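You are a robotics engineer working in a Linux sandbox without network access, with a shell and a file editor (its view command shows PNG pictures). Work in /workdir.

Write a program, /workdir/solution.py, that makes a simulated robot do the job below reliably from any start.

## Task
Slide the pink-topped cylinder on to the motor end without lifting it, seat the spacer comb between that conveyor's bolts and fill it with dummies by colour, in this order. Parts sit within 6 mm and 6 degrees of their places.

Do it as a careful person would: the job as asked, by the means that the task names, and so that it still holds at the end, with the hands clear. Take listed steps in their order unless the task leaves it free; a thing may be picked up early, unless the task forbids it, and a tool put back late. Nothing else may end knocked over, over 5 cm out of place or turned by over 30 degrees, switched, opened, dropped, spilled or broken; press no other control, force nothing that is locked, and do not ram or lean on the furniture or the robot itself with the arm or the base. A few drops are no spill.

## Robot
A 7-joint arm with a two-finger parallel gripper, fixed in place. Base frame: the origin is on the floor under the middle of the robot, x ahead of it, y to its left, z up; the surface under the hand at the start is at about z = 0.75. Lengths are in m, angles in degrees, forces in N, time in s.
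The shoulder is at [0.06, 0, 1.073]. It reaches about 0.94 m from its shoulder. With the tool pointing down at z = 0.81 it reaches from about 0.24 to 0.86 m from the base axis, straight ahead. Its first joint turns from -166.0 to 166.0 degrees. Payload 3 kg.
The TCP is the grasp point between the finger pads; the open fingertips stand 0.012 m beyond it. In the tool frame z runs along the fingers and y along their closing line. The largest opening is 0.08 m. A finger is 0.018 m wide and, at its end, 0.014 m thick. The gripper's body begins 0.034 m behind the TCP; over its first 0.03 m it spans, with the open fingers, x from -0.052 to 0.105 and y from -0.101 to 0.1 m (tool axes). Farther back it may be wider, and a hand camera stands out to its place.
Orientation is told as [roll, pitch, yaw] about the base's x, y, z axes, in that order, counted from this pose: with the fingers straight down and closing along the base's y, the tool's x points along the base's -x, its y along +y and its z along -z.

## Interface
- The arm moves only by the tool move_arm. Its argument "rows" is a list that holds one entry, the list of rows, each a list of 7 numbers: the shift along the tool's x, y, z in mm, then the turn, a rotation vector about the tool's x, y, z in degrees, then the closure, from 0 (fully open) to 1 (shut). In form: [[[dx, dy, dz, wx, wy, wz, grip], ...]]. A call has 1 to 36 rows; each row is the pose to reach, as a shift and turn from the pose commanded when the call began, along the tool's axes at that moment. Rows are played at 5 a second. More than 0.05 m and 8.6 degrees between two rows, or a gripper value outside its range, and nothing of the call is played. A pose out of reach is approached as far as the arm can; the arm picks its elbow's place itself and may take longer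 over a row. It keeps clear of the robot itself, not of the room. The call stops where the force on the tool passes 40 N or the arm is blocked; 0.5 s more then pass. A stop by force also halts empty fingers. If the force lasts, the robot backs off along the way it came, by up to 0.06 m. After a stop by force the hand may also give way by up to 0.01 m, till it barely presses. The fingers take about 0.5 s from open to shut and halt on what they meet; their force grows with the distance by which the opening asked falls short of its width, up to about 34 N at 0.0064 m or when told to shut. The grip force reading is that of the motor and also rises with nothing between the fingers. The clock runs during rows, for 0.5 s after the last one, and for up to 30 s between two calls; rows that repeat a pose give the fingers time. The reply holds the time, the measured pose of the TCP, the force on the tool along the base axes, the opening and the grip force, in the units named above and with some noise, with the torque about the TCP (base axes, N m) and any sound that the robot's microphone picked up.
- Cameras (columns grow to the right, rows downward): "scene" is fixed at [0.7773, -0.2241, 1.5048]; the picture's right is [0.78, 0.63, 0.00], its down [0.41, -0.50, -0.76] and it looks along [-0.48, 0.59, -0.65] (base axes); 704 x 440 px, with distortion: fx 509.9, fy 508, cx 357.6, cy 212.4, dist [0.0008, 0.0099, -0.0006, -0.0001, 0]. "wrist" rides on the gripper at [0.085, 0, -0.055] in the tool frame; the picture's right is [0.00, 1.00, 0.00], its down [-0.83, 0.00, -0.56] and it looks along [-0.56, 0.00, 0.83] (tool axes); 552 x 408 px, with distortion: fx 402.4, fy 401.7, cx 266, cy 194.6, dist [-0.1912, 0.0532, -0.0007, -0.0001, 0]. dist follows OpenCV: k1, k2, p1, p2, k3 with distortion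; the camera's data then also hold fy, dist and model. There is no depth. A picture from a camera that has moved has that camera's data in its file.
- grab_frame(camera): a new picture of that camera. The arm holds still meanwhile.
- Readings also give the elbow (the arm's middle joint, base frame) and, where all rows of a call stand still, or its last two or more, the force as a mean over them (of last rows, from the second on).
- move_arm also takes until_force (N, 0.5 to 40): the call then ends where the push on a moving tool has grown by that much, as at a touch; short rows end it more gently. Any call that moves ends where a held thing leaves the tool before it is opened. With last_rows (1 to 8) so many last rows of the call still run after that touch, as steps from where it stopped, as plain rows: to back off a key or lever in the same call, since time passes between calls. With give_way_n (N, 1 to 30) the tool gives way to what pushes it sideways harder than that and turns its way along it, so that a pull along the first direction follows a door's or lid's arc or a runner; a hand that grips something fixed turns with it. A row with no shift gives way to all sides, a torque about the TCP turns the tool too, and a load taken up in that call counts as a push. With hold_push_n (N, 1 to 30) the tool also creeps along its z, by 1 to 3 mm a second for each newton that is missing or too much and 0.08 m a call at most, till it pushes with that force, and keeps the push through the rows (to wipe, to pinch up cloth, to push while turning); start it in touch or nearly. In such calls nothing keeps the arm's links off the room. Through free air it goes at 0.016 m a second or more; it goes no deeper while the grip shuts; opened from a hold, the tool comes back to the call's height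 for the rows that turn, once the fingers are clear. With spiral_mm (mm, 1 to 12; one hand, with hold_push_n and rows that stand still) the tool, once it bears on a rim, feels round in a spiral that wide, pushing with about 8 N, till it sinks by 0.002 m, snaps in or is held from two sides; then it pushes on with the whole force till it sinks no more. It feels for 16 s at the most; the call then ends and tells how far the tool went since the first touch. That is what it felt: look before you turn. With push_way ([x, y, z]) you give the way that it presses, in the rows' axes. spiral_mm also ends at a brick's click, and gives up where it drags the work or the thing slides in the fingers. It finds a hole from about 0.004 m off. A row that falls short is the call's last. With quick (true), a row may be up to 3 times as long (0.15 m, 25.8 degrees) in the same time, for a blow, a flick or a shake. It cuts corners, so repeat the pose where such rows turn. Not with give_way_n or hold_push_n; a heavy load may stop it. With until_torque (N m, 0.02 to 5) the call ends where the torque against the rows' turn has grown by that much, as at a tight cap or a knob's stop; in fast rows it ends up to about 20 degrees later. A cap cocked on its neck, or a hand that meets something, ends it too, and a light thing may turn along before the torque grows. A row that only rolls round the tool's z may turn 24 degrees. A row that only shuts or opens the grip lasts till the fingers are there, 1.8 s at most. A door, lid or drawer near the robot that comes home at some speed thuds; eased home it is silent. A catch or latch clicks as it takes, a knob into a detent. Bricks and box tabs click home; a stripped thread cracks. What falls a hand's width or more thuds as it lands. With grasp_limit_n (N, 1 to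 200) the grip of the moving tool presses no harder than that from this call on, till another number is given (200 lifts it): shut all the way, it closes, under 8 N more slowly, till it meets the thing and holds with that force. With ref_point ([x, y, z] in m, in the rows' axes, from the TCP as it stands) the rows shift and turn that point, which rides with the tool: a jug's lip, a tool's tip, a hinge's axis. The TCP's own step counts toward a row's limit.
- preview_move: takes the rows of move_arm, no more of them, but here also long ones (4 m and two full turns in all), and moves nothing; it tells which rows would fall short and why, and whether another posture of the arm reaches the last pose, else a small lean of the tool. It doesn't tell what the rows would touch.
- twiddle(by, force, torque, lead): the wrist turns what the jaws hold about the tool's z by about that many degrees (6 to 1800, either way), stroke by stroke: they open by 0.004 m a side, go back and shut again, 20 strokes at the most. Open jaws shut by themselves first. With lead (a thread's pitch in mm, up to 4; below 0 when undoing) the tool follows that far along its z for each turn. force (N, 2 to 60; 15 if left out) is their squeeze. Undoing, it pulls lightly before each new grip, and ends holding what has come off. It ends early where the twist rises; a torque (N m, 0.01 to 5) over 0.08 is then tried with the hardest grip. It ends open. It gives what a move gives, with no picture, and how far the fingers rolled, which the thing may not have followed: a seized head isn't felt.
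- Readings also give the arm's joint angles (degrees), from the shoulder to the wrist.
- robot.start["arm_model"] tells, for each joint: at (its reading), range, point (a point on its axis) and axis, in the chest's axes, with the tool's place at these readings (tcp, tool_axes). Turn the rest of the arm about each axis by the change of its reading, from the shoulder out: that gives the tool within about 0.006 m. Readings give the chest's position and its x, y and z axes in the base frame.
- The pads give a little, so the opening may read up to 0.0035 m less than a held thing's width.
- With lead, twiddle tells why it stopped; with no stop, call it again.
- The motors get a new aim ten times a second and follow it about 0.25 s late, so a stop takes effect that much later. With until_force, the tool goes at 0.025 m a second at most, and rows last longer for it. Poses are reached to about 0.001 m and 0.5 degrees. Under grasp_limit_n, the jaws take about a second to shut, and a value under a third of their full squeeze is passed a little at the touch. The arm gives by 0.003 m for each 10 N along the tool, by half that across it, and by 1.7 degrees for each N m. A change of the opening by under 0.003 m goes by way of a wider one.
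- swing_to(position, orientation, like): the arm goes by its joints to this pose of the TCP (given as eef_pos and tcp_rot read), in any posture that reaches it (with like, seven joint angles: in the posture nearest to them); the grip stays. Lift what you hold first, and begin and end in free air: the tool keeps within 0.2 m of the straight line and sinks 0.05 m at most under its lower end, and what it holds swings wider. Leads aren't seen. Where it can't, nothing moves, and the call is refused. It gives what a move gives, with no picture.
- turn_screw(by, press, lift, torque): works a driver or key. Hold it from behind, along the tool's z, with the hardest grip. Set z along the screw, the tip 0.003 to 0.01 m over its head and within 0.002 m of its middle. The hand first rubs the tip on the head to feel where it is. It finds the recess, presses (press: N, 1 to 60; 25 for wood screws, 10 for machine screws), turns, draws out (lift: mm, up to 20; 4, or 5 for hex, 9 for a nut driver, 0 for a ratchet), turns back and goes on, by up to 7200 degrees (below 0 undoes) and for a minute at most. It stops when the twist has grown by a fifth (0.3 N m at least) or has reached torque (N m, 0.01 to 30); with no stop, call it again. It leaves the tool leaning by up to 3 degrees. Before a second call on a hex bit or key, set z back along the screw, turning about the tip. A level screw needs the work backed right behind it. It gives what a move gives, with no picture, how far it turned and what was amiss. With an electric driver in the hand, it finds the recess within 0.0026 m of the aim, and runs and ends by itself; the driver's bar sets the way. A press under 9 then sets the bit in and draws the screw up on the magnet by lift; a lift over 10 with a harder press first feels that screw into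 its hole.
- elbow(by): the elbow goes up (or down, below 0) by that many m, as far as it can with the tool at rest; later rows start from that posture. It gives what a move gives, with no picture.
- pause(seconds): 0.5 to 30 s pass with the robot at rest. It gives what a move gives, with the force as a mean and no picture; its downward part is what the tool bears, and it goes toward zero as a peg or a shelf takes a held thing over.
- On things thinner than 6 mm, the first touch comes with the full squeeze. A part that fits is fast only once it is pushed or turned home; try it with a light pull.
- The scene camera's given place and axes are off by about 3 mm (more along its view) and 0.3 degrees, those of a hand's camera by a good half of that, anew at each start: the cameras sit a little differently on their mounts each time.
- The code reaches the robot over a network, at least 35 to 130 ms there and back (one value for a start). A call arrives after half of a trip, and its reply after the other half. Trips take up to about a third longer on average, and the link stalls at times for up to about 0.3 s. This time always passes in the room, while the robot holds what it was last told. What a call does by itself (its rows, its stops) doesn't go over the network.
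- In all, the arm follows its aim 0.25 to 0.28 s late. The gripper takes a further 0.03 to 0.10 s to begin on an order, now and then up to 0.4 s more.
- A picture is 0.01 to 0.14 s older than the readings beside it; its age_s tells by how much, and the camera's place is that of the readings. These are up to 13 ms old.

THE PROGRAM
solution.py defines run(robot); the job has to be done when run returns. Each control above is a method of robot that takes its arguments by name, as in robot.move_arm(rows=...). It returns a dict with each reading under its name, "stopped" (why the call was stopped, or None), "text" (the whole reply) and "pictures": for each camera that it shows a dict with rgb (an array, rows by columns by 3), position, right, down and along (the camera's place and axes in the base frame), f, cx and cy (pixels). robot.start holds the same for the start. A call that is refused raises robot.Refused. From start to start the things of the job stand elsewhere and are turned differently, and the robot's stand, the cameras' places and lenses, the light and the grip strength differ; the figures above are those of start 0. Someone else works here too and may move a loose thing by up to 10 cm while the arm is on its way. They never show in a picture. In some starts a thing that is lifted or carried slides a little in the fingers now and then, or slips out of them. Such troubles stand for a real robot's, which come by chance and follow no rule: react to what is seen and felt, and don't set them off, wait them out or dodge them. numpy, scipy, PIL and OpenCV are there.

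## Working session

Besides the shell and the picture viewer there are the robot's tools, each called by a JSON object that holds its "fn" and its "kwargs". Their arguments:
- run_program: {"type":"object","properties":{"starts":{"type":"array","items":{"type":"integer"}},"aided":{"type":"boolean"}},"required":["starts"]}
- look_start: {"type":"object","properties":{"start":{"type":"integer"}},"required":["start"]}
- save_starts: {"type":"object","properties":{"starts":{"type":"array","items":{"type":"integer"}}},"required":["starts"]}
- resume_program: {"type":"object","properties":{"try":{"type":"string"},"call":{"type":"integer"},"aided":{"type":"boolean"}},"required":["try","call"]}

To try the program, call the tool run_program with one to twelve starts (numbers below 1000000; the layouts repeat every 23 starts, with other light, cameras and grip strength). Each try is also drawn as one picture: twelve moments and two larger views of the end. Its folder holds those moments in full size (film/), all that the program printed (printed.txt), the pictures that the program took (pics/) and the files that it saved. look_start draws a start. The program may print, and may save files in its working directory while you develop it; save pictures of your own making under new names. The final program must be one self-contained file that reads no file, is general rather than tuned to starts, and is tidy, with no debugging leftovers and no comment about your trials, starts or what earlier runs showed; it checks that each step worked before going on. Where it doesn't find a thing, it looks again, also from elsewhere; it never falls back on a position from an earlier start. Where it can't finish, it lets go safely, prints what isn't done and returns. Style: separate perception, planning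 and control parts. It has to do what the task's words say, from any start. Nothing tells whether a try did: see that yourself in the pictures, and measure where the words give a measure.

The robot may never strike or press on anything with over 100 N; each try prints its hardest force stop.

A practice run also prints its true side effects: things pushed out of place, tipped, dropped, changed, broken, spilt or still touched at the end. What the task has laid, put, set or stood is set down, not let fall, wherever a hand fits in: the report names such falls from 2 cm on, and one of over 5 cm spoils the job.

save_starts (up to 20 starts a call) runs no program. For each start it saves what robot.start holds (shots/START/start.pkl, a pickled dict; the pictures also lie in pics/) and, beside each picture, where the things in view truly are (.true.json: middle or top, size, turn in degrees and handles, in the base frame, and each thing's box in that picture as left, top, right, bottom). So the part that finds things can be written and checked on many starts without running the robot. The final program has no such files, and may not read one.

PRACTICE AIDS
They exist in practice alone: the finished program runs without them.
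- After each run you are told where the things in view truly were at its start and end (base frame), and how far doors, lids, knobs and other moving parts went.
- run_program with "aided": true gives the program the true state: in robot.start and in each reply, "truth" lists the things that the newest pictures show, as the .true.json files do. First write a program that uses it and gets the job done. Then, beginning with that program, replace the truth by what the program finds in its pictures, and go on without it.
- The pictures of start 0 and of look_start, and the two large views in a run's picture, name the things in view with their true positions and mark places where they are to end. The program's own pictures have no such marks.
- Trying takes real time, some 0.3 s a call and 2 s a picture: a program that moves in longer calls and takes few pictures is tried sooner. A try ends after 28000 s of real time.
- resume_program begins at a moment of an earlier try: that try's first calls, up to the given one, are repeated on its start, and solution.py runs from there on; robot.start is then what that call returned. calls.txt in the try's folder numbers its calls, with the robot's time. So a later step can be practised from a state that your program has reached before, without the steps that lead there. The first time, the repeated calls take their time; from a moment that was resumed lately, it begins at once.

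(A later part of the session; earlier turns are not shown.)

```bash
cd /workdir/dev && cat p4_job.py; cat mk.sh x_dev.py
```

```text
# ======================================================================================
# Control: looking round the bench
# ======================================================================================

SEARCH_PLACES = ((0.12, -0.22), (-0.1, -0.12), (0.32, -0.2), (0.08, -0.04), (-0.1, -0.3))


class Bench:
    """Takes the hand camera to where the parts can be seen."""

    def __init__(self, arm):
        self.arm = arm
        self.conveyor = None

    @property
    def heading(self):
        return bearing(self.conveyor[:2, 0])

    @property
    def table(self):
        return self.conveyor[2, 3] - RAIL_HEIGHT

    @property
    def seat(self):
        return raised(self.conveyor, COMB_SEATED)

    def look_at(self, point, yaw, distance, pitch=0.0):
        self.arm.travel(viewpoint(self.arm.camera, point, yaw, distance, pitch))
        self.arm.unwind()
        return self.arm.look()

    def look_along(self, x, y=-0.01, turn=0, distance=0.27):
        """Look at a place in the conveyor's frame, from across the belt or turned from there."""
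        point = to_base(self.conveyor, [x, y, -0.02])
        return self.look_at(point, self.heading + 90 + turn, distance)

    def look_at_seat(self):
        return [self.look_along(0, 0.02, turn, 0.29) for turn in (40, 0)]

    def find_conveyor(self):
        comb = find_comb(self.arm.scene(), TABLE_Z + COMB_HEIGHT)
        ahead = bearing((self.arm.pose if comb is None else comb)[:2, 3]) - 15
        views = []
        for turn in (0, -25, 25, -50, 50, -75):
            self.arm.travel(turned(ahead + turn) @ tool_at([0.42, 0, 1.17], 0))
            views.append(self.arm.look())
            for pose in find_conveyors(views):
                if to_local(pose, [0, 0, 0])[1] < 0:
                    return pose
        raise Trouble("the conveyor is not to be seen")

    def find_comb(self):
        for (x, y), turn in product(((-0.12, -0.22), *SEARCH_PLACES), (0, 40)):
            view = self.look_along(x, y, turn, 0.38)
            for z in self.table + COMB_HEIGHT + np.arange(4) * 35 * MM:
                pose = find_comb(view, z)
                if pose is not None:
                    note('comb', S(self.conveyor, pose))  #DEV
                    backward = pose[:2, 0] @ self.conveyor[:2, 0] < 0
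                    return levelled(pose, 2) @ turned(180 * backward)
        raise Trouble("the comb is not to be seen")

    def find_cylinder(self, x):
        for along, turn in ((x, 0), (0.0, 0), (-x, 0), (x, 50), (0.0, 50), (-x, 50)):
            pose = find_cylinder(self.look_along(along, turn=turn), self.conveyor)
            if pose is not None:
                note('cyl', to_local(self.conveyor, pose[:3, 3]) / MM)  #DEV
                return pose
        raise Trouble("the cylinder is not to be seen on the belt")

    def dummies_round(self, place, placed):
        views = [self.look_along(*place[:2], turn, 0.38).without(map(dummy_corners, placed))
                 for turn in (0, 50)]
        return find_dummies(views, self.conveyor)

    def find_dummy(self, colours, placed, failed):
        """The colour and the grip of a loose dummy that has one of these colours."""
        for place in SEARCH_PLACES:
            dummies = self.dummies_round(place, placed)
            strays = [d.pose for d in dummies if by_the_row(self.conveyor, d.pose) and not d.whole]
            if strays:
                note('NOTE stray')  #DEV
                dummies = self.dummies_round(to_local(self.conveyor, strays[0][:3, 3]), placed)
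            note('dummies', [(k, (to_local(self.conveyor, p[:3, 3]) / MM).round(), round(tilt(p)), int(w)) for k, p, w in dummies])  #DEV
            choice = best_grip(dummies, colours, placed, failed, self.conveyor)
            if choice:
                note('choice', choice[0], choice[1].part.width, np.array(tool_angles(choice[1].tool)), clearance(choice[1], self.conveyor), merit(choice[1], self.conveyor))  #DEV
                return choice
        raise Trouble(f"no {' or '.join(sorted(colours))} dummy is to be seen and reached")

    def survey(self):
        """Measure the conveyor, and with it how the hand camera sits on its mount."""
        self.conveyor = self.find_conveyor()
        views = [self.look_along(0.17, turn=turn) for turn in (50, 0)]
        comb = self.find_comb()
        around = [self.look_at(comb[:3, 3], bearing(comb[:2, 3]) + turn, 0.3, pitch)
                  for turn, pitch in ((-50, 20), (20, -8), (80, 25), (130, 0))]
        views += around + [self.look_along(-0.18, turn=turn) for turn in (55, -40, 0)]
        leeway = (10, 10, 5, 0.01, 0.01, 3)
        fits = fit_together([Guess(conveyor_outline, self.conveyor, leeway, views),
                             Guess(comb_outline, comb, leeway, around)], 8, MOUNT_LEEWAY)
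        note('survey', fits[0].support, fits[1].support, S(np.eye(4), views[0].mount), fits[0].pose[:3, 3])  #DEV
        if fits[0].support < 0.7 or fits[1].support < 0.85:
            raise Trouble("the pictures do not agree with each other")
        self.conveyor, self.arm.mount = fits[0].pose, views[0].mount


# ======================================================================================
# Control: handling a part
# ======================================================================================

class Hand:
    """Takes a part, keeps track of how it sits in the fingers, and sets it down."""

    def __init__(self, arm):
        self.arm = arm
        self.part = None
        self.held = None        # its pose in the tool frame
        self.origin = None      # where it was taken from

    @property
    def pose(self):
        return self.arm.pose @ self.held

    @property
    def near_table(self):
        return self.pose[2, 3] < TABLE_Z + 75 * MM

    def tool_for(self, pose, height=0.0):
        """The tool pose that has the part at this height above the pose."""
        return raised(pose, height) @ np.linalg.inv(self.held)

    def holding(self):
        return self.part is not None and abs(self.arm.opening - self.part.width) < 4 * MM

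    def confirm(self, grip, pose, leeway):
        """Measure anew a part that should still be where it was seen."""
        view = self.arm.look().without(map(dummy_corners, grip.others))
        pose = refit(grip.part.outline, pose, leeway, view)
        if pose is None:
            raise Trouble(f"the {grip.part.name} is no longer where it was seen")
        return levelled(pose, 1.2)

    def grasp(self, grip):
        """Take the grip as planned, adjusted to where the part is. Returns it as taken."""
        arm, part = self.arm, grip.part
        self.held = np.linalg.inv(grip.tool) @ grip.pose
        arm.open_to(part.width + SPARE_OPENING)
        arm.travel(raised(grip.tool, 55 * MM))
        pose = self.confirm(grip, grip.pose, part.leeway)
        arm.go(self.tool_for(pose, 35 * MM), 0.06)
        arm.go(self.tool_for(pose), 0.04, until_force=6)
        arm.settle(self.tool_for(pose), 1 * MM)
        self.origin = self.confirm(grip, pose, part.leeway[:3] + FIXED[3:])
        if gap(self.origin, pose) > 3 * MM:
            raise Trouble(f"the {part.name} is not between the fingers")
        arm.open_to(0)
        self.part, self.held = part, np.linalg.inv(arm.pose) @ self.origin
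        if not self.holding():
            raise Trouble(f"the fingers have missed the {part.name}")
        return grip._replace(pose=self.origin, tool=arm.pose)

    def check_hold(self):
        """Measure how the part sits in the fingers."""
        pose = fit_held(self.part.outline, self.pose, self.part.play, self.arm.look())
        if pose is None or not self.holding():
            raise Trouble(f"the {self.part.name} has slipped")
        self.held = np.linalg.inv(self.arm.pose) @ pose

    def carry(self, route):
        """Take the part gently through these poses."""
        for pose in route:
            self.arm.go(self.tool_for(pose), 0.1)
            self.arm.lift_elbow()
            self.check_hold()
            if self.near_table and (pose - self.pose)[2, 3] > 12 * MM:
                raise Trouble(f"the {self.part.name} has slid to the fingertips")

    def lower_into(self, pose):
        """Lower the part into its place; if it lands on the rim, lift it and aim again."""
        arm, entry = self.arm, self.part.entry
        for shift in RETRY_SHIFTS:
            aim = pose @ pose_at([*shift, 0])
            arm.settle(self.tool_for(aim, entry + 3 * MM), 0.5 * MM)
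            touched = arm.move(self.tool_for(aim, -8 * MM), 0.01, until_force=5)
            note('lowered', self.part.name, S(pose, self.pose))  #DEV
            if not self.holding():
                raise Trouble(f"the {self.part.name} has slipped")
            if touched and (self.pose - pose)[2, 3] < 4 * MM:
                return self.release()
            self.carry([raised(pose, entry + HEADROOM)])
        raise Trouble(f"the {self.part.name} does not go into its place")

    def set_down(self, pose):
        self.arm.go(self.tool_for(pose, 20 * MM), 0.1)
        self.set_down_here()

    def set_down_here(self):
        self.arm.move(raised(self.arm.aim, -60 * MM), 0.015, until_force=4)
        self.release()

    def release(self):
        self.arm.open_to(self.part.width + 16 * MM)
        self.part = None
        self.arm.rise()

    def let_go(self):
        """Set down what is held, close by or where it came from, and take the hand clear."""
        if self.holding() and self.part is not CYLINDER:
            if not self.near_table:
                self.arm.travel(self.tool_for(self.origin, 30 * MM))
            self.set_down_here()
        if self.part is not None:
            self.release()
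        self.arm.rise()


# ======================================================================================
# Control: the job
# ======================================================================================

# rounds: how often the action may be repeated before the check has to pass.
Step = namedtuple("Step", "name action check rounds")


class Job:
    def __init__(self, robot):
        self.arm = Arm(robot)
        self.bench = Bench(self.arm)
        self.hand = Hand(self.arm)
        self.comb = None            # its pose once it is seated
        self.empty = list(HOLES)
        self.failed = []            # grips that did not get hold of a dummy

    @property
    def placed(self):
        """The poses of the dummies that are in the comb."""
        return [dummy_place(self.comb, hole[0]) for hole in HOLES if hole not in self.empty]

    def steps(self):
        return [Step("find the conveyor", self.bench.survey, None, 3),
                Step("slide the cylinder", self.slide_cylinder, self.cylinder_is_home, 6),
                Step("seat the comb", self.seat_comb, self.comb_is_seated, 8),
                Step("fill the comb", self.take_next_dummy, self.comb_is_full, 24)]

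    def slide_cylinder(self):
        arm, hand = self.arm, self.hand
        cylinder = self.bench.find_cylinder(-0.18)
        places = slide_places(self.bench.conveyor, cylinder)
        grip = plain_grip(CYLINDER, cylinder, places[-1], self.bench.conveyor)
        hand.grasp(grip)
        for place in places:
            hand.check_hold()
            target = pose_at((place - grip.tool @ hand.held)[:3, 3]) @ grip.tool
            # A light push straight down keeps the cylinder on the belt all the way.
            arm.go(at_height(target, arm.aim[2, 3]), 0.04, until_force=15,
                   hold_push_n=3, push_way=(-grip.tool[2, :3]).tolist())
        hand.release()

    def cylinder_is_home(self):
        place = to_local(self.bench.conveyor, self.bench.find_cylinder(0.18)[:3, 3])
        return np.linalg.norm(place[:2] - MOTOR_END) < 3.5 * MM

    def seat_comb(self):
        comb, seat = self.bench.find_comb(), self.bench.seat
        self.hand.grasp(plain_grip(COMB, comb, seat, self.bench.conveyor))
        self.hand.carry(comb_route(self.hand.origin, seat))
        self.hand.lower_into(seat)

    def comb_is_seated(self):
        seat = self.bench.seat
        views = [view.without(map(dummy_corners, self.placed))
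                 for view in self.bench.look_at_seat()]
        result = fit(comb_outline, seat, (5, 5, 5, 3, 3, 3), views)
        note('seated', result.support, S(seat, result.pose))  #DEV
        self.comb = at_height(levelled(result.pose), seat[2, 3])
        error = np.abs(step_between(seat, result.pose) / LEEWAY_UNITS)
        return result.support > 0.6 and (error < [4.5, 2, 2, 2, 1, 1]).all()

    def take_next_dummy(self):
        colours = {colour for _, colour in self.empty}
        colour, grip = self.bench.find_dummy(colours, self.placed, self.failed)
        try:
            grip = self.hand.grasp(grip)
        except Trouble:
            self.failed.append(grip)
            raise
        if stands(grip.pose):
            self.insert(grip, min(x for x, wanted in self.empty if wanted == colour))
        else:
            self.stand_up(grip)

    def insert(self, grip, x):
        hand = self.hand
        hand.carry(dummy_route(grip, dummy_place(self.comb, x), self.bench.conveyor))
        view = self.arm.look().without(map(dummy_corners, [hand.pose, *grip.others]))
        result = fit(comb_outline, self.comb, (2, 2, 0.02, 0.01, 0.01, 0.2), [view], 12)
        note('hole', result.seen, result.support, S(dummy_place(self.comb, x), dummy_place(result.pose, x)))  #DEV
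        if result.seen < 40 or result.support < 0.6:
            raise Trouble("the hole is not where it was seen")
        self.comb = result.pose
        hand.lower_into(dummy_place(self.comb, x))

    def stand_up(self, grip):
        """Lay the held dummy where there is room, grip it aslant and tip it on to its end."""
        hand = self.hand
        laid, slanting, upright = standing_up(grip, self.bench.conveyor)
        note('LYING', to_local(self.bench.conveyor, [grip.pose[:3, 3], laid[:3, 3]]).ravel() / MM)  #DEV
        hand.carry(dummy_route(grip, laid, self.bench.conveyor))
        hand.set_down(laid)
        hand.grasp(slanting)
        hand.carry([raised(hand.origin, 40 * MM), raised(upright, 25 * MM)])
        hand.set_down(upright)

    def comb_is_full(self):
        views = self.bench.look_at_seat()

        def filled(x, colour):
            place = dummy_place(self.comb, x)
            outline = dummy_outline(colour, sunk=DUMMIES[colour].entry + 20 * MM)
            result = fit(outline, place, (5, 5, 5, 0.01, 0.01, 0.01), views)
            note('filled' if result.support > 0.6 else 'empty', result.seen, result.support, S(place, result.pose))  #DEV
            return result.support > 0.6 and np.linalg.norm((result.pose - place)[:3, 3]) < 5 * MM

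        self.empty = [hole for hole in HOLES if not filled(*hole)]
        return not self.empty

    def attempt(self, step):
        """Repeat a step's action until its check passes, or it has failed six times running."""
        failures = 0
        for _ in range(step.rounds):
            try:
                step.action()
                failures = 0
            except Trouble as trouble:
                print(f"While trying to {step.name}: {trouble}.")
                note('TROUBLE', trouble)  #DEV
                self.hand.let_go()
                failures += 1
            if step.check() if step.check else not failures:
                return
            if failures == 6:
                break
        raise Trouble(f"it was not possible to {step.name}")


def run(robot):
    job = Job(robot)
    steps = job.steps()
    undone = list(steps)
    try:
        for step in steps:
            job.attempt(step)
            undone.remove(step)
            save(job)  #DEV
        undone = [step for step in steps[:-1] if step.check and not step.check()]
    except (Trouble, robot.Refused) as trouble:
        print(f"Giving up: {trouble}.")
        with suppress(Trouble, robot.Refused):
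            job.hand.let_go()
    if undone:
        print(f"Not done: {'; '.join(step.name for step in undone)}.",
              f"{len(job.empty)} of the comb's holes are empty.")
    else:
        print("The job is done.")
#!/bin/bash
cd /workdir/dev; cat p0_head.py p1_perc.py p2_plan.py p3_ctrl.py $(ls p4_job.py 2>/dev/null) > sol.py; cat sol.py "$@" > ../solution.py


# ---- development instrumentation ----
import pickle, traceback
np.set_printoptions(precision=2, suppress=True, linewidth=200)
_log = open('log.txt', 'w'); _n = [0]
def S(a, b): return step_between(a, b) / LEEWAY_UNITS
def note(*a): print('   ', *[round(float(x), 4) if isinstance(x, (float, np.floating)) else x for x in a], file=_log, flush=True)
def save(job): pickle.dump((job.arm.mount, job.bench.conveyor, job.comb), open('state.pkl', 'wb'))
class _Spy:
    def __init__(s, r): s.r = r; s.start = r.start; s.Refused = r.Refused
    def __getattr__(s, name):
        def f(**k):
            out = getattr(s.r, name)(**k); _n[0] += 1
            o = {a: b for a, b in k.items() if a not in ('rows', 'push_way')}
            if 'eef_pos' in out:
                print(_n[0], name[:4], len(k['rows'][0]) if 'rows' in k else '', o or '', 't', out['time'], (np.array(out['eef_pos']) * 1000).round(1), out['tcp_rot'], 'F', out['contact_force'], 'T', out['wrist_torque'], 'w', out['grip_width'], out['grasp_force'], 'J', np.array(out['joint angles']).round().astype(int), (out['stopped'] or '')[:48], {a: b for a, b in out.items() if a not in ('time', 'eef_pos', 'tcp_rot', 'contact_force', 'wrist_torque', 'grip_width', 'grasp_force', 'joint angles', 'elbow', 'chest position', 'chest axes', 'stopped', 'text', 'pictures', 'taken', 'mean force', "joints allow a turn about the tool's z of")} or '', file=_log, flush=True)
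                print(_n[0], out['text'], file=open('texts.txt', 'a'))
            else: print(_n[0], name, file=_log, flush=True)
            return out
        return f
_run = run
def run(robot):
    try: _run(_Spy(robot))
    except Exception: print(traceback.format_exc()[-600:])
```

```bash
cd /workdir/dev && cat > final.sh <<'EOF'
#!/bin/bash
cd /workdir/dev; cat p0_head.py p1_perc.py p2_plan.py p3_ctrl.py p4_job.py | grep -v '#DEV' > ../solution.py
EOF
chmod +x final.sh && ./final.sh && cd .. && python -m py_compile solution.py && wc -l solution.py && grep -nE '\bnote\(|\bS\(|\bsave\(|open\(|pickle' solution.py; awk 'length>100{print FILENAME": "FNR": "length}' solution.py; python -m pyflakes solution.py 2>&1 | head; python -m pycodestyle --max-line-length=100 solution.py 2>&1 | head
python - <<'EOF'
import ast,re,collections
src=open('/workdir/solution.py').read()
t=ast.parse(src)
names=collections.Counter(re.findall(r'[A-Za-z_]\w*',src))
defs=[]
for n in ast.walk(t):
    if isinstance(n,(ast.FunctionDef,ast.ClassDef)): defs.append(n.name)
for n in t.body:
    if isinstance(n,ast.Assign):
        for x in ast.walk(n):
            if isinstance(x,ast.Name) and isinstance(x.ctx,ast.Store): defs.append(x.id)
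    if isinstance(n,(ast.Import,ast.ImportFrom)):
        defs+= [a.asname or a.name for a in n.names]
used=collections.Counter()
for n in ast.walk(t):
    if isinstance(n,ast.Name) and isinstance(n.ctx,ast.Load): used[n.id]+=1
    if isinstance(n,ast.Attribute): used[n.attr]+=1
print('unused:',[d for d in defs if not used[d]])
# unused locals / args
for f in ast.walk(t):
    if isinstance(f,ast.FunctionDef):
        st={x.id for x in ast.walk(f) if isinstance(x,ast.Name) and isinstance(x.ctx,ast.Store)}|{a.arg for a in f.args.args}
        ld={x.id for x in ast.walk(f) if isinstance(x,ast.Name) and isinstance(x.ctx,ast.Load)}
        u=st-ld-{'_','self'}
        if u: print(f.name,u)
# blank lines before banners
L=src.split('\n')
for i,l in enumerate(L):
    if l.startswith('# ====') and not L[i-1].startswith('#'):
        print(i, repr(L[i-3][:20]),repr(L[i-2]),repr(L[i-1]))
EOF
```

```text
1297 solution.py
python3.13: No module named pyflakes
python3.13: No module named pycodestyle
unused: ['run', '__init__', '__init__', '__init__', '__init__', '__init__']
17 '' 'MM = 0.001' ''
60 'FULL_OPENING = 80 * ' '' ''
177 '                for ' '' ''
265 '        return view' '' ''
360 '                    ' '' ''
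485 '    return best.pose' '' ''
614 '    return best_pose' '' ''
664 '    return tool' '' ''
758 '    return max(choic' '' ''
834 '    return laid.pose' '' ''
945 '        self.play([s' '' ''
1046 '        self.conveyo' '' ''
1155 '        self.arm.ris' '' ''
```

{"fn": "run_program", "kwargs": {"starts": [100,101,102,103,104,105,106,107,108,109,110,111]}}

```text
start 100: the program ran to its end; ended at 366 s after 234 calls; force stops 0; side effects: none; picture: runs/041_start100/film.png
truly, at the start (base frame, m): pink-topped cylinder middle [0.326, 0.664, 0.864], turned -45.0 degrees; spacer comb middle [0.224, 0.458, 0.771], turned 115.0 degrees; red dummy middle [0.469, 0.307, 0.785], turned 53.0 degrees; purple dummy middle [0.395, 0.266, 0.785], turned 133.0 degrees; purple dummy middle [0.567, 0.11, 0.785], turned 112.0 degrees; red dummy middle [0.358, 0.318, 0.785], turned 17.0 degrees; pink-spot cap middle [0.326, 0.664, 0.896], turned -45.0 degrees; front idler wheel middle [0.305, 0.671, 0.801], turned to 0.0 degrees (shut 0.0, open 360.0)
truly, at the end (base frame, m): pink-topped cylinder middle [0.623, 0.364, 0.864], turned -45.0 degrees; spacer comb middle [0.475, 0.509, 0.852], turned 135.0 degrees; red dummy middle [0.401, 0.584, 0.864], turned 78.0 degrees; purple dummy middle [0.448, 0.536, 0.864], turned 132.0 degrees; purple dummy middle [0.501, 0.485, 0.864], turned 107.0 degrees; red dummy middle [0.549, 0.436, 0.864], turned 32.0 degrees; pink-spot cap middle [0.623, 0.364, 0.896], turned -45.0 degrees; front idler wheel middle [0.305, 0.671, 0.801], turned to 0.0 degrees (shut 0.0, open 360.0); front drive wheel middle [0.641, 0.336, 0.801], turned to 0.0 degrees (shut 0.0, open 360.0); sensor lead middle [0.645,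 0.323, 0.759]; control lead middle [0.719, 0.383, 0.788]; speed table note middle [0.665, 0.211, 0.751], its own corners [[0.592, 0.209, 0.75], [0.663, 0.138, 0.75], [0.737, 0.212, 0.75], [0.666, 0.283, 0.75]], 100% lying open; rear drive wheel middle [0.811, 0.523, 0.801], turned to 0.0 degrees (shut 0.0, open 360.0); rear idler wheel middle [0.477, 0.856, 0.801], turned to 0.0 degrees (shut 0.0, open 360.0)
truly, parts that move: front idler wheel turns from 0 (shut) to 360 (open) degrees: 0 at the start, 0 to 0 on the way, 0 at the end; front drive wheel turns from 0 (shut) to 360 (open) degrees: 0 at the start, 0 to 0 on the way, 0 at the end; power switch turns from -11 (shut) to 11 (open) degrees: 11 at the start, 11 to 11 on the way, 11 at the end; front belt selector turns from -45 (shut) to 45 (open) degrees: 0 at the start, 0 to 0 on the way, 0 at the end; rear belt selector turns from -45 (shut) to 45 (open) degrees: 0 at the start, 0 to 0 on the way, 0 at the end; rear drive wheel turns from 0 (shut) to 360 (open) degrees: 0 at the start, 0 to 0 on the way, 0 at the end; rear idler wheel turns from 0 (shut) to 360 (open) degrees: 0 at the start, 0 to 0 on the way, 0 at the end; speed dial turns from 0 (shut) to 180 (open) degrees: 90 at the start, 90 to 90 on the way, 90 at the end
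While trying to fill the comb: the purple dummy is no longer where it was seen.
The job is done.

start 101: the program ran to its end; ended at 345 s after 209 calls; force stops 0; side effects: none; picture: runs/041_start101/film.png
truly, at the start (base frame, m): pink-topped cylinder middle [0.361, 0.699, 0.864], turned -45.0 degrees; spacer comb middle [0.256, 0.475, 0.771], turned -55.0 degrees; red dummy middle [0.418, 0.334, 0.785], turned 122.0 degrees; purple dummy middle [0.575, 0.198, 0.785], turned -67.0 degrees; purple dummy middle [0.517, 0.335, 0.785], turned 111.0 degrees; red dummy middle [0.449, 0.271, 0.785], turned -166.0 degrees; pink-spot cap middle [0.361, 0.699, 0.896], turned -45.0 degrees; front idler wheel middle [0.34, 0.707, 0.801], turned to 0.0 degrees (shut 0.0, open 360.0)
truly, at the end (base frame, m): pink-topped cylinder middle [0.658, 0.401, 0.864], turned -45.0 degrees; spacer comb middle [0.51, 0.545, 0.852], turned -45.0 degrees; red dummy middle [0.436, 0.621, 0.864], turned 147.0 degrees; purple dummy middle [0.537, 0.52, 0.864], turned -72.0 degrees; purple dummy middle [0.484, 0.572, 0.864], turned 126.0 degrees; red dummy middle [0.585, 0.472, 0.864], turned -171.0 degrees; pink-spot cap middle [0.658, 0.401, 0.896], turned -45.0 degrees; front drive wheel middle [0.676, 0.371, 0.801], turned to 0.0 degrees (shut 0.0, open 360.0); sensor lead middle [0.68, 0.358, 0.759]; control lead middle [0.754, 0.419, 0.788]; pin note middle [0.758, 0.319, 0.75], its own corners [[0.712, 0.332, 0.75], [0.787, 0.281, 0.75], [0.804, 0.307, 0.75], [0.729, 0.357, 0.75]], 100% lying open; speed table note middle [0.7, 0.246, 0.751], its own corners [[0.627, 0.245, 0.75], [0.698, 0.174, 0.75], [0.772, 0.248, 0.75], [0.702, 0.319, 0.75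]], 100% lying open; rear drive wheel middle [0.846, 0.558, 0.801], turned to 0.0 degrees (shut 0.0, open 360.0); rear idler wheel middle [0.512, 0.892, 0.801], turned to 0.0 degrees (shut 0.0, open 360.0)
truly, parts that move: front idler wheel turns from 0 (shut) to 360 (open) degrees: 0 at the start, 0 to 0 on the way, 0 at the end; front drive wheel turns from 0 (shut) to 360 (open) degrees: 0 at the start, 0 to 0 on the way, 0 at the end; power switch turns from -11 (shut) to 11 (open) degrees: 11 at the start, 11 to 11 on the way, 11 at the end; front belt selector turns from -45 (shut) to 45 (open) degrees: 0 at the start, 0 to 0 on the way, 0 at the end; rear drive wheel turns from 0 (shut) to 360 (open) degrees: 0 at the start, 0 to 0 on the way, 0 at the end; rear idler wheel turns from 0 (shut) to 360 (open) degrees: 0 at the start, 0 to 0 on the way, 0 at the end
The job is done.

start 102: the program ran to its end; ended at 341 s after 218 calls; force stops 0; side effects: none; picture: runs/041_start102/film.png
truly, at the start (base frame, m): pink-topped cylinder middle [0.467, 0.522, 0.864], turned -45.0 degrees; spacer comb middle [0.354, 0.313, 0.771], turned -35.0 degrees; red dummy middle [0.511, 0.167, 0.785], turned -68.0 degrees; purple dummy middle [0.634, 0.023, 0.785], turned 17.0 degrees; purple dummy middle [0.734, -0.021, 0.785], turned -103.0 degrees; red dummy middle [0.577, 0.201, 0.785], turned 61.0 degrees; pink-spot cap middle [0.467, 0.522, 0.896], turned -45.0 degrees; front idler wheel middle [0.447, 0.53, 0.801], turned to 0.0 degrees (shut 0.0, open 360.0)
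truly, at the end (base frame, m): pink-topped cylinder middle [0.763, 0.224, 0.864], turned -45.0 degrees; spacer comb middle [0.617, 0.368, 0.852], turned -45.0 degrees; red dummy middle [0.691, 0.295, 0.864], turned -73.0 degrees; purple dummy middle [0.59, 0.395, 0.864], turned 11.0 degrees; purple dummy middle [0.642, 0.343, 0.864], turned -119.0 degrees; red dummy middle [0.542, 0.444, 0.864], turned 96.0 degrees; pink-spot cap middle [0.763, 0.224, 0.896], turned -45.0 degrees; front idler wheel middle [0.447, 0.53, 0.801], turned to 0.0 degrees (shut 0.0, open 360.0); sensor lead middle [0.786, 0.181, 0.759]; control lead middle [0.86, 0.242, 0.788]; pin note middle [0.864, 0.142, 0.75], its own corners [[0.818, 0.154, 0.75], [0.893, 0.104, 0.75], [0.91, 0.13, 0.75], [0.836, 0.18, 0.75]], 100% lying open; speed table note middle [0.806, 0.069, 0.751], its own corners [[0.734, 0.068, 0.75], [0.804, -0.003, 0.75], [0.879, 0.071, 0.75], [0.808, 0.142, 0.75]], 100% lying open; rear drive wheel middle [0.952, 0.381, 0.801], turned to 0.0 degrees (shut 0.0, open 360.0); rear idler wheel middle [0.619, 0.715, 0.801], turned to 0.0 degrees (shut 0.0, open 360.0)
truly, parts that move: front idler wheel turns from 0 (shut) to 360 (open) degrees: 0 at the start, 0 to 0 on the way, 0 at the end; front drive wheel turns from 0 (shut) to 360 (open) degrees: 0 at the start, 0 to 0 on the way, 0 at the end; power switch turns from -11 (shut) to 11 (open) degrees: 11 at the start, 11 to 11 on the way, 11 at the end; front belt selector turns from -45 (shut) to 45 (open) degrees: 0 at the start, 0 to 0 on the way, 0 at the end; rear belt selector turns from -45 (shut) to 45 (open) degrees: 0 at the start, 0 to 0 on the way, 0 at the end; rear drive wheel turns from 0 (shut) to 360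 (open) degrees: 0 at the start, 0 to 0 on the way, 0 at the end; rear idler wheel turns from 0 (shut) to 360 (open) degrees: 0 at the start, 0 to 0 on the way, 0 at the end; speed dial turns from 0 (shut) to 180 (open) degrees: 90 at the start, 90 to 90 on the way, 90 at the end
The job is done.

start 103: the program ran to its end; ended at 348 s after 224 calls; force stops 0; side effects: none; picture: runs/041_start103/film.png
truly, at the start (base frame, m): pink-topped cylinder middle [0.396, 0.664, 0.864], turned -45.0 degrees; spacer comb middle [0.339, 0.506, 0.771], turned -45.0 degrees; red dummy middle [0.503, 0.277, 0.785], turned -39.0 degrees; purple dummy middle [0.66, 0.145, 0.785], turned 162.0 degrees; purple dummy middle [0.523, 0.351, 0.785], turned -104.0 degrees; red dummy middle [0.383, 0.271, 0.785], turned -16.0 degrees; pink-spot cap middle [0.396, 0.664, 0.896], turned -45.0 degrees; front idler wheel middle [0.376, 0.672, 0.801], turned to 0.0 degrees (shut 0.0, open 360.0)
truly, at the end (base frame, m): pink-topped cylinder middle [0.693, 0.364, 0.864], turned -45.0 degrees; spacer comb middle [0.545, 0.511, 0.852], turned -45.0 degrees; red dummy middle [0.47, 0.585, 0.864], turned -45.0 degrees; purple dummy middle [0.571, 0.485, 0.864], turned 158.0 degrees; purple dummy middle [0.519, 0.538, 0.864], turned -39.0 degrees; red dummy middle [0.619, 0.437, 0.864], turned -21.0 degrees; pink-spot cap middle [0.693, 0.364, 0.896], turned -45.0 degrees; front drive wheel middle [0.712, 0.336, 0.801], turned to 0.0 degrees (shut 0.0, open 360.0); sensor lead middle [0.715, 0.323, 0.759]; control lead middle [0.789, 0.383, 0.788]; pin note middle [0.794, 0.284, 0.75], its own corners [[0.748, 0.296, 0.75], [0.822, 0.246, 0.75], [0.84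, 0.272, 0.75], [0.765, 0.322, 0.75]], 100% lying open; speed table note middle [0.735, 0.211, 0.751], its own corners [[0.663, 0.209, 0.75], [0.734, 0.139, 0.75], [0.808, 0.213, 0.75], [0.737, 0.283, 0.75]], 100% lying open; rear drive wheel middle [0.882, 0.523, 0.801], turned to 0.0 degrees (shut 0.0, open 360.0); rear idler wheel middle [0.548, 0.857, 0.801], turned to 0.0 degrees (shut 0.0, open 360.0)
truly, parts that move: front idler wheel turns from 0 (shut) to 360 (open) degrees: 0 at the start, 0 to 0 on the way, 0 at the end; front drive wheel turns from 0 (shut) to 360 (open) degrees: 0 at the start, 0 to 0 on the way, 0 at the end; power switch turns from -11 (shut) to 11 (open) degrees: 11 at the start, 11 to 11 on the way, 11 at the end; front belt selector turns from -45 (shut) to 45 (open) degrees: 0 at the start, 0 to 0 on the way, 0 at the end; rear drive wheel turns from 0 (shut) to 360 (open) degrees: 0 at the start, 0 to 0 on the way, 0 at the end; rear idler wheel turns from 0 (shut) to 360 (open) degrees: 0 at the start, 0 to 0 on the way, 0 at the end
The job is done.

start 104: the program ran to its end; ended at 340 s after 214 calls; force stops 0; side effects: none; picture: runs/041_start104/film.png
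truly, at the start (base frame, m): pink-topped cylinder middle [0.65, 0.139, 0.864], turned -90.0 degrees; spacer comb middle [0.403, 0.071, 0.771], turned 47.0 degrees; red dummy middle [0.472, -0.266, 0.785], turned 45.0 degrees; purple dummy middle [0.353, -0.251, 0.785], turned 106.0 degrees; purple dummy middle [0.488, -0.108, 0.785], turned 135.0 degrees; red dummy middle [0.476, -0.193, 0.785], turned -106.0 degrees; pink-spot cap middle [0.65, 0.139, 0.896], turned -90.0 degrees; front idler wheel middle [0.641, 0.159, 0.801], turned to 0.0 degrees (shut 0.0, open 360.0)
truly, at the end (base frame, m): pink-topped cylinder middle [0.649, -0.281, 0.864], turned -90.0 degrees; spacer comb middle [0.646, -0.075, 0.852], turned 90.0 degrees; red dummy middle [0.647, -0.18, 0.864], turned 46.0 degrees; purple dummy middle [0.647, -0.112, 0.864], turned 105.0 degrees; purple dummy middle [0.647, -0.037, 0.864], turned 135.0 degrees; red dummy middle [0.647, 0.031, 0.864], turned -96.0 degrees; pink-spot cap middle [0.649, -0.281, 0.896], turned -90.0 degrees; front drive wheel middle [0.641, -0.316, 0.801], turned to 0.0 degrees (shut 0.0, open 360.0); sensor lead middle [0.634, -0.328, 0.759]; control lead middle [0.729, -0.337, 0.788]; pin note middle [0.662, -0.411, 0.75], its own corners [[0.638, -0.369, 0.75], [0.655, -0.458, 0.75], [0.686, -0.452, 0.75], [0.668, -0.363, 0.75]], 100% lying open; speed table note middle [0.569, -0.421, 0.751], its own corners [[0.517, -0.371, 0.75], [0.516, -0.471, 0.75], [0.621, -0.471, 0.75], [0.622, -0.371, 0.75]], 100% lying open; rear drive wheel middle [0.893, -0.304, 0.801], turned to 0.0 degrees (shut 0.0, open 360.0); rear idler wheel middle [0.893, 0.168, 0.801], turned to 0.0 degrees (shut 0.0, open 360.0)
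truly, parts that move: front idler wheel turns from 0 (shut) to 360 (open) degrees: 0 at the start, 0 to 0 on the way, 0 at the end; front drive wheel turns from 0 (shut) to 360 (open) degrees: 0 at the start, 0 to 0 on the way, 0 at the end; power switch turns from -11 (shut) to 11 (open) degrees: 11 at the start, 11 to 11 on the way, 11 at the end; front belt selector turns from -45 (shut) to 45 (open) degrees: 0 at the start, 0 to 0 on the way, 0 at the end; rear belt selector turns from -45 (shut) to 45 (open) degrees: 0 at the start, 0 to 0 on the way, 0 at the end; rear drive wheel turns from 0 (shut) to 360 (open) degrees: 0 at the start, 0 to 0 on the way, 0 at the end; rear idler wheel turns from 0 (shut) to 360 (open) degrees: 0 at the start, 0 to 0 on the way, 0 at the end; speed dial turns from 0 (shut) to 180 (open) degrees: 90 at the start, 90 to 90 on the way, 90 at the end
The job is done.

start 105: the program ran to its end; ended at 422 s after 271 calls; force stops 0; side effects: none; picture: runs/041_start105/film.png
truly, at the start (base frame, m): pink-topped cylinder middle [0.502, 0.558, 0.864], turned -45.0 degrees; spacer comb middle [0.408, 0.373, 0.771], turned -41.0 degrees; red dummy middle [0.57, 0.159, 0.785], turned -38.0 degrees; purple dummy middle [0.776, 0.025, 0.785], turned -61.0 degrees; purple dummy middle [0.63, 0.204, 0.785], turned 62.0 degrees; red dummy middle [0.659, 0.126, 0.785], turned -116.0 degrees; pink-spot cap middle [0.502, 0.558, 0.896], turned -45.0 degrees; front idler wheel middle [0.482, 0.566, 0.801], turned to 0.0 degrees (shut 0.0, open 360.0)
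truly, at the end (base frame, m): pink-topped cylinder middle [0.799, 0.259, 0.864], turned -45.0 degrees; spacer comb middle [0.651, 0.403, 0.852], turned -45.0 degrees; red dummy middle [0.578, 0.479, 0.864], turned -43.0 degrees; purple dummy middle [0.678, 0.378, 0.864], turned -59.0 degrees; purple dummy middle [0.625, 0.431, 0.864], turned 78.0 degrees; red dummy middle [0.726, 0.33, 0.864], turned -121.0 degrees; pink-spot cap middle [0.799, 0.259, 0.896], turned -45.0 degrees; front drive wheel middle [0.818, 0.23, 0.801], turned to 0.0 degrees (shut 0.0, open 360.0); sensor lead middle [0.821, 0.217, 0.759]; control lead middle [0.895, 0.277, 0.788]; pin note middle [0.9, 0.178, 0.75], its own corners [[0.854, 0.19, 0.75], [0.928, 0.14, 0.75], [0.946, 0.166, 0.75], [0.871, 0.216, 0.75]], 100% lying open; speed table note middle [0.841, 0.105, 0.751], its own corners [[0.769, 0.103, 0.75], [0.84, 0.033, 0.75], [0.914, 0.107, 0.75], [0.843, 0.177, 0.75]], 100% lying open; rear drive wheel middle [0.988, 0.417, 0.801], turned to 0.0 degrees (shut 0.0, open 360.0); rear idler wheel middle [0.654, 0.751, 0.801], turned to 0.0 degrees (shut 0.0, open 360.0)
truly, parts that move: front idler wheel turns from 0 (shut) to 360 (open) degrees: 0 at the start, 0 to 0 on the way, 0 at the end; front drive wheel turns from 0 (shut) to 360 (open) degrees: 0 at the start, 0 to 0 on the way, 0 at the end; power switch turns from -11 (shut) to 11 (open) degrees: 11 at the start, 11 to 11 on the way, 11 at the end; front belt selector turns from -45 (shut) to 45 (open) degrees: 0 at the start, 0 to 0 on the way, 0 at the end; rear belt selector turns from -45 (shut) to 45 (open) degrees: 0 at the start, 0 to 0 on the way, 0 at the end; rear drive wheel turns from 0 (shut) to 360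 (open) degrees: 0 at the start, 0 to 0 on the way, 0 at the end; rear idler wheel turns from 0 (shut) to 360 (open) degrees: 0 at the start, 0 to 0 on the way, 0 at the end
While trying to fill the comb: the purple dummy has slid to the fingertips.
While trying to fill the comb: the purple dummy has slid to the fingertips.
The job is done.

start 106: the program ran to its end; ended at 350 s after 222 calls; force stops 0; side effects: none; picture: runs/041_start106/film.png
truly, at the start (base frame, m): pink-topped cylinder middle [0.467, 0.593, 0.864], turned -45.0 degrees; spacer comb middle [0.368, 0.392, 0.771], turned -46.0 degrees; red dummy middle [0.588, 0.194, 0.785], turned -7.0 degrees; purple dummy middle [0.516, 0.214, 0.785], turned -48.0 degrees; purple dummy middle [0.552, 0.323, 0.785], turned -135.0 degrees; red dummy middle [0.738, 0.056, 0.785], turned -129.0 degrees
truly, at the end (base frame, m): pink-topped cylinder middle [0.763, 0.294, 0.864], turned -45.0 degrees; spacer comb middle [0.615, 0.439, 0.852], turned -45.0 degrees; red dummy middle [0.54, 0.514, 0.864], turned -12.0 degrees; purple dummy middle [0.641, 0.414, 0.864], turned -64.0 degrees; purple dummy middle [0.589, 0.467, 0.864], turned -91.0 degrees; red dummy middle [0.69, 0.366, 0.864], turned -144.0 degrees; pink-spot cap middle [0.763, 0.294, 0.896], turned -45.0 degrees; front idler wheel middle [0.446, 0.601, 0.801], turned to 0.0 degrees (shut 0.0, open 360.0); sensor lead middle [0.786, 0.252, 0.759]; control lead middle [0.86, 0.313, 0.788]; pin note middle [0.864, 0.213, 0.75], its own corners [[0.818, 0.226, 0.75], [0.893, 0.175, 0.75], [0.91, 0.201, 0.75], [0.836, 0.251, 0.75]], 100% lying open; speed table note middle [0.806, 0.14, 0.751], its own corners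 [[0.734, 0.139, 0.75], [0.804, 0.068, 0.75], [0.879, 0.142, 0.75], [0.808, 0.213, 0.75]], 100% lying open; rear drive wheel middle [0.952, 0.452, 0.801], turned to 0.0 degrees (shut 0.0, open 360.0); rear idler wheel middle [0.618, 0.786, 0.801], turned to 0.0 degrees (shut 0.0, open 360.0)
truly, parts that move: front drive wheel turns from 0 (shut) to 360 (open) degrees: 0 at the start, 0 to 0 on the way, 0 at the end; power switch turns from -11 (shut) to 11 (open) degrees: 11 at the start, 11 to 11 on the way, 11 at the end; front belt selector turns from -45 (shut) to 45 (open) degrees: 0 at the start, 0 to 0 on the way, 0 at the end; rear belt selector turns from -45 (shut) to 45 (open) degrees: 0 at the start, 0 to 0 on the way, 0 at the end; rear drive wheel turns from 0 (shut) to 360 (open) degrees: 0 at the start, 0 to 0 on the way, 0 at the end; front idler wheel turns from 0 (shut) to 360 (open) degrees: 0 at the start, 0 to 0 on the way, 0 at the end; rear idler wheel turns from 0 (shut) to 360 (open) degrees: 0 at the start, 0 to 0 on the way, 0 at the end; speed dial turns from 0 (shut) to 180 (open) degrees: 90 at the start, 90 to 90 on the way, 90 at the end
The job is done.

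start 107: the program ran to its end; ended at 366 s after 231 calls; force stops 0; side effects: none; picture: runs/041_start107/film.png
truly, at the start (base frame, m): pink-topped cylinder middle [0.502, 0.628, 0.864], turned -45.0 degrees; spacer comb middle [0.436, 0.356, 0.771], turned 175.0 degrees; red dummy middle [0.602, 0.204, 0.785], turned 7.0 degrees; purple dummy middle [0.753, 0.199, 0.785], turned -41.0 degrees; purple dummy middle [0.672, 0.239, 0.785], turned 125.0 degrees; red dummy middle [0.691, 0.111, 0.785], turned 103.0 degrees
truly, at the end (base frame, m): pink-topped cylinder middle [0.8, 0.329, 0.864], turned -45.0 degrees; spacer comb middle [0.651, 0.474, 0.852], turned 135.0 degrees; red dummy middle [0.576, 0.549, 0.864], turned 3.0 degrees; purple dummy middle [0.677, 0.449, 0.864], turned -46.0 degrees; purple dummy middle [0.625, 0.501, 0.864], turned 150.0 degrees; red dummy middle [0.726, 0.4, 0.864], turned 97.0 degrees; pink-spot cap middle [0.8, 0.329, 0.896], turned -45.0 degrees; front drive wheel middle [0.818, 0.3, 0.801], turned to 0.0 degrees (shut 0.0, open 360.0); sensor lead middle [0.821, 0.287, 0.759]; control lead middle [0.895, 0.348, 0.788]; pin note middle [0.9, 0.248, 0.75], its own corners [[0.854, 0.261, 0.75], [0.929, 0.21, 0.75], [0.946, 0.236, 0.75], [0.871, 0.286, 0.75]], 100% lying open; speed table note middle [0.841, 0.175, 0.751], its own corners [[0.769, 0.174, 0.75], [0.84, 0.103, 0.75], [0.914, 0.177, 0.75], [0.843, 0.248, 0.75]], 100% lying open; rear drive wheel middle [0.988, 0.487, 0.801], turned to 0.0 degrees (shut 0.0, open 360.0); rear idler wheel middle [0.654, 0.821, 0.801], turned to 0.0 degrees (shut 0.0, open 360.0)
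truly, parts that move: front drive wheel turns from 0 (shut) to 360 (open) degrees: 0 at the start, 0 to 0 on the way, 0 at the end; power switch turns from -11 (shut) to 11 (open) degrees: 11 at the start, 11 to 11 on the way, 11 at the end; rear drive wheel turns from 0 (shut) to 360 (open) degrees: 0 at the start, 0 to 0 on the way, 0 at the end; speed dial turns from 0 (shut) to 180 (open) degrees: 90 at the start, 90 to 90 on the way, 90 at the end; front idler wheel turns from 0 (shut) to 360 (open) degrees: 0 at the start, 0 to 0 on the way, 0 at the end; rear idler wheel turns from 0 (shut) to 360 (open) degrees: 0 at the start, 0 to 0 on the way, 0 at the end; front belt selector turns from -45 (shut) to 45 (open) degrees: 0 at the start, 0 to 0 on the way, 0 at the end
While trying to seat the comb: the comb is no longer where it was seen.
The job is done.

start 108: the program ran to its end; ended at 335 s after 221 calls; force stops 0; side effects: none; picture: runs/041_start108/film.png
truly, at the start (base frame, m): pink-topped cylinder middle [0.432, 0.699, 0.864], turned -45.0 degrees; spacer comb middle [0.375, 0.547, 0.771], turned -45.0 degrees; red dummy middle [0.4, 0.386, 0.785], turned -131.0 degrees; purple dummy middle [0.586, 0.14, 0.785], turned 143.0 degrees; purple dummy middle [0.577, 0.343, 0.785], turned 153.0 degrees; red dummy middle [0.535, 0.212, 0.785], turned -173.0 degrees; pink-spot cap middle [0.432, 0.699, 0.896], turned -45.0 degrees
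truly, at the end (base frame, m): pink-topped cylinder middle [0.728, 0.399, 0.864], turned -45.0 degrees; spacer comb middle [0.581, 0.546, 0.852], turned -45.0 degrees; red dummy middle [0.507, 0.62, 0.864], turned -136.0 degrees; purple dummy middle [0.606, 0.52, 0.864], turned 137.0 degrees; purple dummy middle [0.555, 0.573, 0.864], turned 168.0 degrees; red dummy middle [0.655, 0.471, 0.864], turned -178.0 degrees; pink-spot cap middle [0.728, 0.399, 0.896], turned -45.0 degrees; front drive wheel middle [0.747, 0.371, 0.801], turned to 0.0 degrees (shut 0.0, open 360.0); sensor lead middle [0.751, 0.358, 0.759]; control lead middle [0.825, 0.418, 0.788]; pin note middle [0.829, 0.319, 0.75], its own corners [[0.783, 0.331, 0.75], [0.858, 0.281, 0.75], [0.875, 0.307, 0.75], [0.8, 0.357, 0.75]], 100% lying open; speed table note middle [0.771, 0.246, 0.751], its own corners [[0.698, 0.244, 0.75], [0.769, 0.174, 0.75], [0.843, 0.248, 0.75], [0.773, 0.319, 0.75]], 100% lying open; rear drive wheel middle [0.917, 0.558, 0.801], turned to 0.0 degrees (shut 0.0, open 360.0); rear idler wheel middle [0.583, 0.892, 0.801], turned to 0.0 degrees (shut 0.0, open 360.0)
truly, parts that move: front drive wheel turns from 0 (shut) to 360 (open) degrees: 0 at the start, 0 to 0 on the way, 0 at the end; power switch turns from -11 (shut) to 11 (open) degrees: 11 at the start, 11 to 11 on the way, 11 at the end; front belt selector turns from -45 (shut) to 45 (open) degrees: 0 at the start, 0 to 0 on the way, 0 at the end; rear belt selector turns from -45 (shut) to 45 (open) degrees: 0 at the start, 0 to 0 on the way, 0 at the end; rear drive wheel turns from 0 (shut) to 360 (open) degrees: 0 at the start, 0 to 0 on the way, 0 at the end; front idler wheel turns from 0 (shut)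 to 360 (open) degrees: 0 at the start, 0 to 0 on the way, 0 at the end; rear idler wheel turns from 0 (shut) to 360 (open) degrees: 0 at the start, 0 to 0 on the way, 0 at the end
The job is done.

start 109: the program ran to its end; ended at 352 s after 219 calls; force stops 0; side effects: none; picture: runs/041_start109/film.png
truly, at the start (base frame, m): pink-topped cylinder middle [0.467, 0.522, 0.864], turned -45.0 degrees; spacer comb middle [0.357, 0.29, 0.771], turned -49.0 degrees; red dummy middle [0.538, 0.235, 0.785], turned 140.0 degrees; purple dummy middle [0.549, 0.149, 0.785], turned -48.0 degrees; purple dummy middle [0.575, 0.03, 0.785], turned -157.0 degrees; red dummy middle [0.661, 0.076, 0.785], turned 1.0 degrees; pink-spot cap middle [0.467, 0.522, 0.896], turned -45.0 degrees; front idler wheel middle [0.447, 0.53, 0.801], turned to 0.0 degrees (shut 0.0, open 360.0)
truly, at the end (base frame, m): pink-topped cylinder middle [0.765, 0.224, 0.864], turned -45.0 degrees; spacer comb middle [0.617, 0.368, 0.852], turned -45.0 degrees; red dummy middle [0.542, 0.444, 0.864], turned 154.0 degrees; purple dummy middle [0.591, 0.395, 0.864], turned -52.0 degrees; purple dummy middle [0.643, 0.342, 0.864], turned -162.0 degrees; red dummy middle [0.691, 0.294, 0.864], turned -4.0 degrees; pink-spot cap middle [0.765, 0.224, 0.896], turned -45.0 degrees; front idler wheel middle [0.447, 0.53, 0.801], turned to 0.0 degrees (shut 0.0, open 360.0); control lead middle [0.86, 0.242, 0.788]; pin note middle [0.864, 0.142, 0.75], its own corners [[0.818, 0.154, 0.75], [0.893, 0.104, 0.75], [0.91, 0.13, 0.75], [0.836, 0.18, 0.75]], 100% lying open; speed table note middle [0.806, 0.069, 0.751], its own corners [[0.734, 0.068, 0.75], [0.804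, -0.003, 0.75], [0.879, 0.071, 0.75], [0.808, 0.142, 0.75]], 100% lying open; rear drive wheel middle [0.952, 0.381, 0.801], turned to 0.0 degrees (shut 0.0, open 360.0); rear idler wheel middle [0.619, 0.715, 0.801], turned to 0.0 degrees (shut 0.0, open 360.0)
truly, parts that move: front idler wheel turns from 0 (shut) to 360 (open) degrees: 0 at the start, 0 to 0 on the way, 0 at the end; front drive wheel turns from 0 (shut) to 360 (open) degrees: 0 at the start, 0 to 0 on the way, 0 at the end; power switch turns from -11 (shut) to 11 (open) degrees: 11 at the start, 11 to 11 on the way, 11 at the end; front belt selector turns from -45 (shut) to 45 (open) degrees: 0 at the start, 0 to 0 on the way, 0 at the end; rear belt selector turns from -45 (shut) to 45 (open) degrees: 0 at the start, 0 to 0 on the way, 0 at the end; rear drive wheel turns from 0 (shut) to 360 (open) degrees: 0 at the start, 0 to 0 on the way, 0 at the end; rear idler wheel turns from 0 (shut) to 360 (open) degrees: 0 at the start, 0 to 0 on the way, 0 at the end; speed dial turns from 0 (shut) to 180 (open) degrees: 90 at the start, 90 to 90 on the way, 90 at the end
The job is done.

start 110: the program ran to its end; ended at 382 s after 241 calls; force stops 0; side effects: none; picture: runs/041_start110/film.png
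truly, at the start (base frame, m): pink-topped cylinder middle [0.502, 0.628, 0.864], turned -45.0 degrees; spacer comb middle [0.413, 0.38, 0.771], turned -50.0 degrees; red dummy middle [0.571, 0.115, 0.785], turned 52.0 degrees; purple dummy middle [0.735, 0.112, 0.785], turned 167.0 degrees; purple dummy middle [0.653, 0.238, 0.785], turned 165.0 degrees; red dummy middle [0.541, 0.229, 0.785], turned 174.0 degrees
truly, at the end (base frame, m): pink-topped cylinder middle [0.799, 0.329, 0.864], turned -44.0 degrees; spacer comb middle [0.652, 0.475, 0.852], turned -45.0 degrees; red dummy middle [0.726, 0.401, 0.864], turned 58.0 degrees; purple dummy middle [0.678, 0.45, 0.864], turned 171.0 degrees; purple dummy middle [0.626, 0.503, 0.864], turned 170.0 degrees; red dummy middle [0.577, 0.55, 0.864], turned -178.0 degrees; pink-spot cap middle [0.799, 0.329, 0.896], turned -44.0 degrees; front idler wheel middle [0.482, 0.636, 0.801], turned to 0.0 degrees (shut 0.0, open 360.0); sensor lead middle [0.821, 0.287, 0.759]; control lead middle [0.895, 0.348, 0.788]; speed table note middle [0.841, 0.175, 0.751], its own corners [[0.769, 0.174, 0.75], [0.84, 0.103, 0.75], [0.914, 0.177, 0.75], [0.843, 0.248, 0.75]], 100% lying open; rear drive wheel middle [0.988, 0.487, 0.801], turned to 0.0 degrees (shut 0.0, open 360.0); rear idler wheel middle [0.654, 0.821, 0.801], turned to 0.0 degrees (shut 0.0, open 360.0)
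truly, parts that move: front drive wheel turns from 0 (shut) to 360 (open) degrees: 0 at the start, 0 to 0 on the way, 0 at the end; power switch turns from -11 (shut) to 11 (open) degrees: 11 at the start, 11 to 11 on the way, 11 at the end; front belt selector turns from -45 (shut) to 45 (open) degrees: 0 at the start, 0 to 0 on the way, 0 at the end; rear belt selector turns from -45 (shut) to 45 (open) degrees: 0 at the start, 0 to 0 on the way, 0 at the end; rear drive wheel turns from 0 (shut) to 360 (open) degrees: 0 at the start, 0 to 0 on the way, 0 at the end; front idler wheel turns from 0 (shut) to 360 (open) degrees: 0 at the start, 0 to 0 on the way, 0 at the end; rear idler wheel turns from 0 (shut) to 360 (open) degrees: 0 at the start, 0 to 0 on the way, 0 at the end; jog button slides from 0 (shut) to 3 (open) mm: -0 at the start, -0 to -0 on the way, -0 at the end
While trying to fill the comb: the red dummy is no longer where it was seen.
The job is done.

start 111: the program ran to its end; ended at 403 s after 253 calls; force stops 0; side effects: none; picture: runs/041_start111/film.png
truly, at the start (base frame, m): pink-topped cylinder middle [0.432, 0.628, 0.864], turned -45.0 degrees; spacer comb middle [0.374, 0.47, 0.771], turned -45.0 degrees; red dummy middle [0.309, 0.361, 0.785], turned 90.0 degrees; purple dummy middle [0.575, 0.067, 0.785], turned -61.0 degrees; purple dummy middle [0.546, 0.168, 0.785], turned -62.0 degrees; red dummy middle [0.502, 0.256, 0.785], turned -169.0 degrees
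truly, at the end (base frame, m): pink-topped cylinder middle [0.728, 0.329, 0.864], turned -45.0 degrees; spacer comb middle [0.582, 0.474, 0.852], turned -45.0 degrees; red dummy middle [0.656, 0.401, 0.864], turned 86.0 degrees; purple dummy middle [0.608, 0.449, 0.864], turned -66.0 degrees; purple dummy middle [0.555, 0.502, 0.864], turned -66.0 degrees; red dummy middle [0.507, 0.549, 0.864], turned -174.0 degrees; pink-spot cap middle [0.728, 0.329, 0.896], turned -45.0 degrees; front idler wheel middle [0.411, 0.636, 0.801], turned to 0.0 degrees (shut 0.0, open 360.0); sensor lead middle [0.751, 0.287, 0.759]; control lead middle [0.825, 0.348, 0.788]; pin note middle [0.829, 0.248, 0.75], its own corners [[0.783, 0.261, 0.75], [0.858, 0.21, 0.75], [0.875, 0.236, 0.75], [0.8, 0.286, 0.75]], 100% lying open; speed table note middle [0.771, 0.175, 0.751], its own corners [[0.698, 0.174, 0.75], [0.769, 0.103, 0.75], [0.843, 0.177, 0.75], [0.773, 0.248, 0.75]], 100% lying open; rear drive wheel middle [0.917, 0.487, 0.801], turned to 0.0 degrees (shut 0.0, open 360.0); rear idler wheel middle [0.583, 0.821, 0.801], turned to 0.0 degrees (shut 0.0, open 360.0)
truly, parts that move: front drive wheel turns from 0 (shut) to 360 (open) degrees: 0 at the start, 0 to 0 on the way, 0 at the end; power switch turns from -11 (shut) to 11 (open) degrees: 11 at the start, 11 to 11 on the way, 11 at the end; front belt selector turns from -45 (shut) to 45 (open) degrees: 0 at the start, 0 to 0 on the way, 0 at the end; rear belt selector turns from -45 (shut) to 45 (open) degrees: 0 at the start, 0 to 0 on the way, 0 at the end; rear drive wheel turns from 0 (shut) to 360 (open) degrees: 0 at the start, 0 to 0 on the way, 0 at the end; front idler wheel turns from 0 (shut) to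 360 (open) degrees: 0 at the start, 0 to 0 on the way, 0 at the end; rear idler wheel turns from 0 (shut) to 360 (open) degrees: 0 at the start, 0 to 0 on the way, 0 at the end; speed dial turns from 0 (shut) to 180 (open) degrees: 90 at the start, 90 to 90 on the way, 90 at the end
While trying to fill the comb: the red dummy is no longer where it was seen.
The job is done.
```

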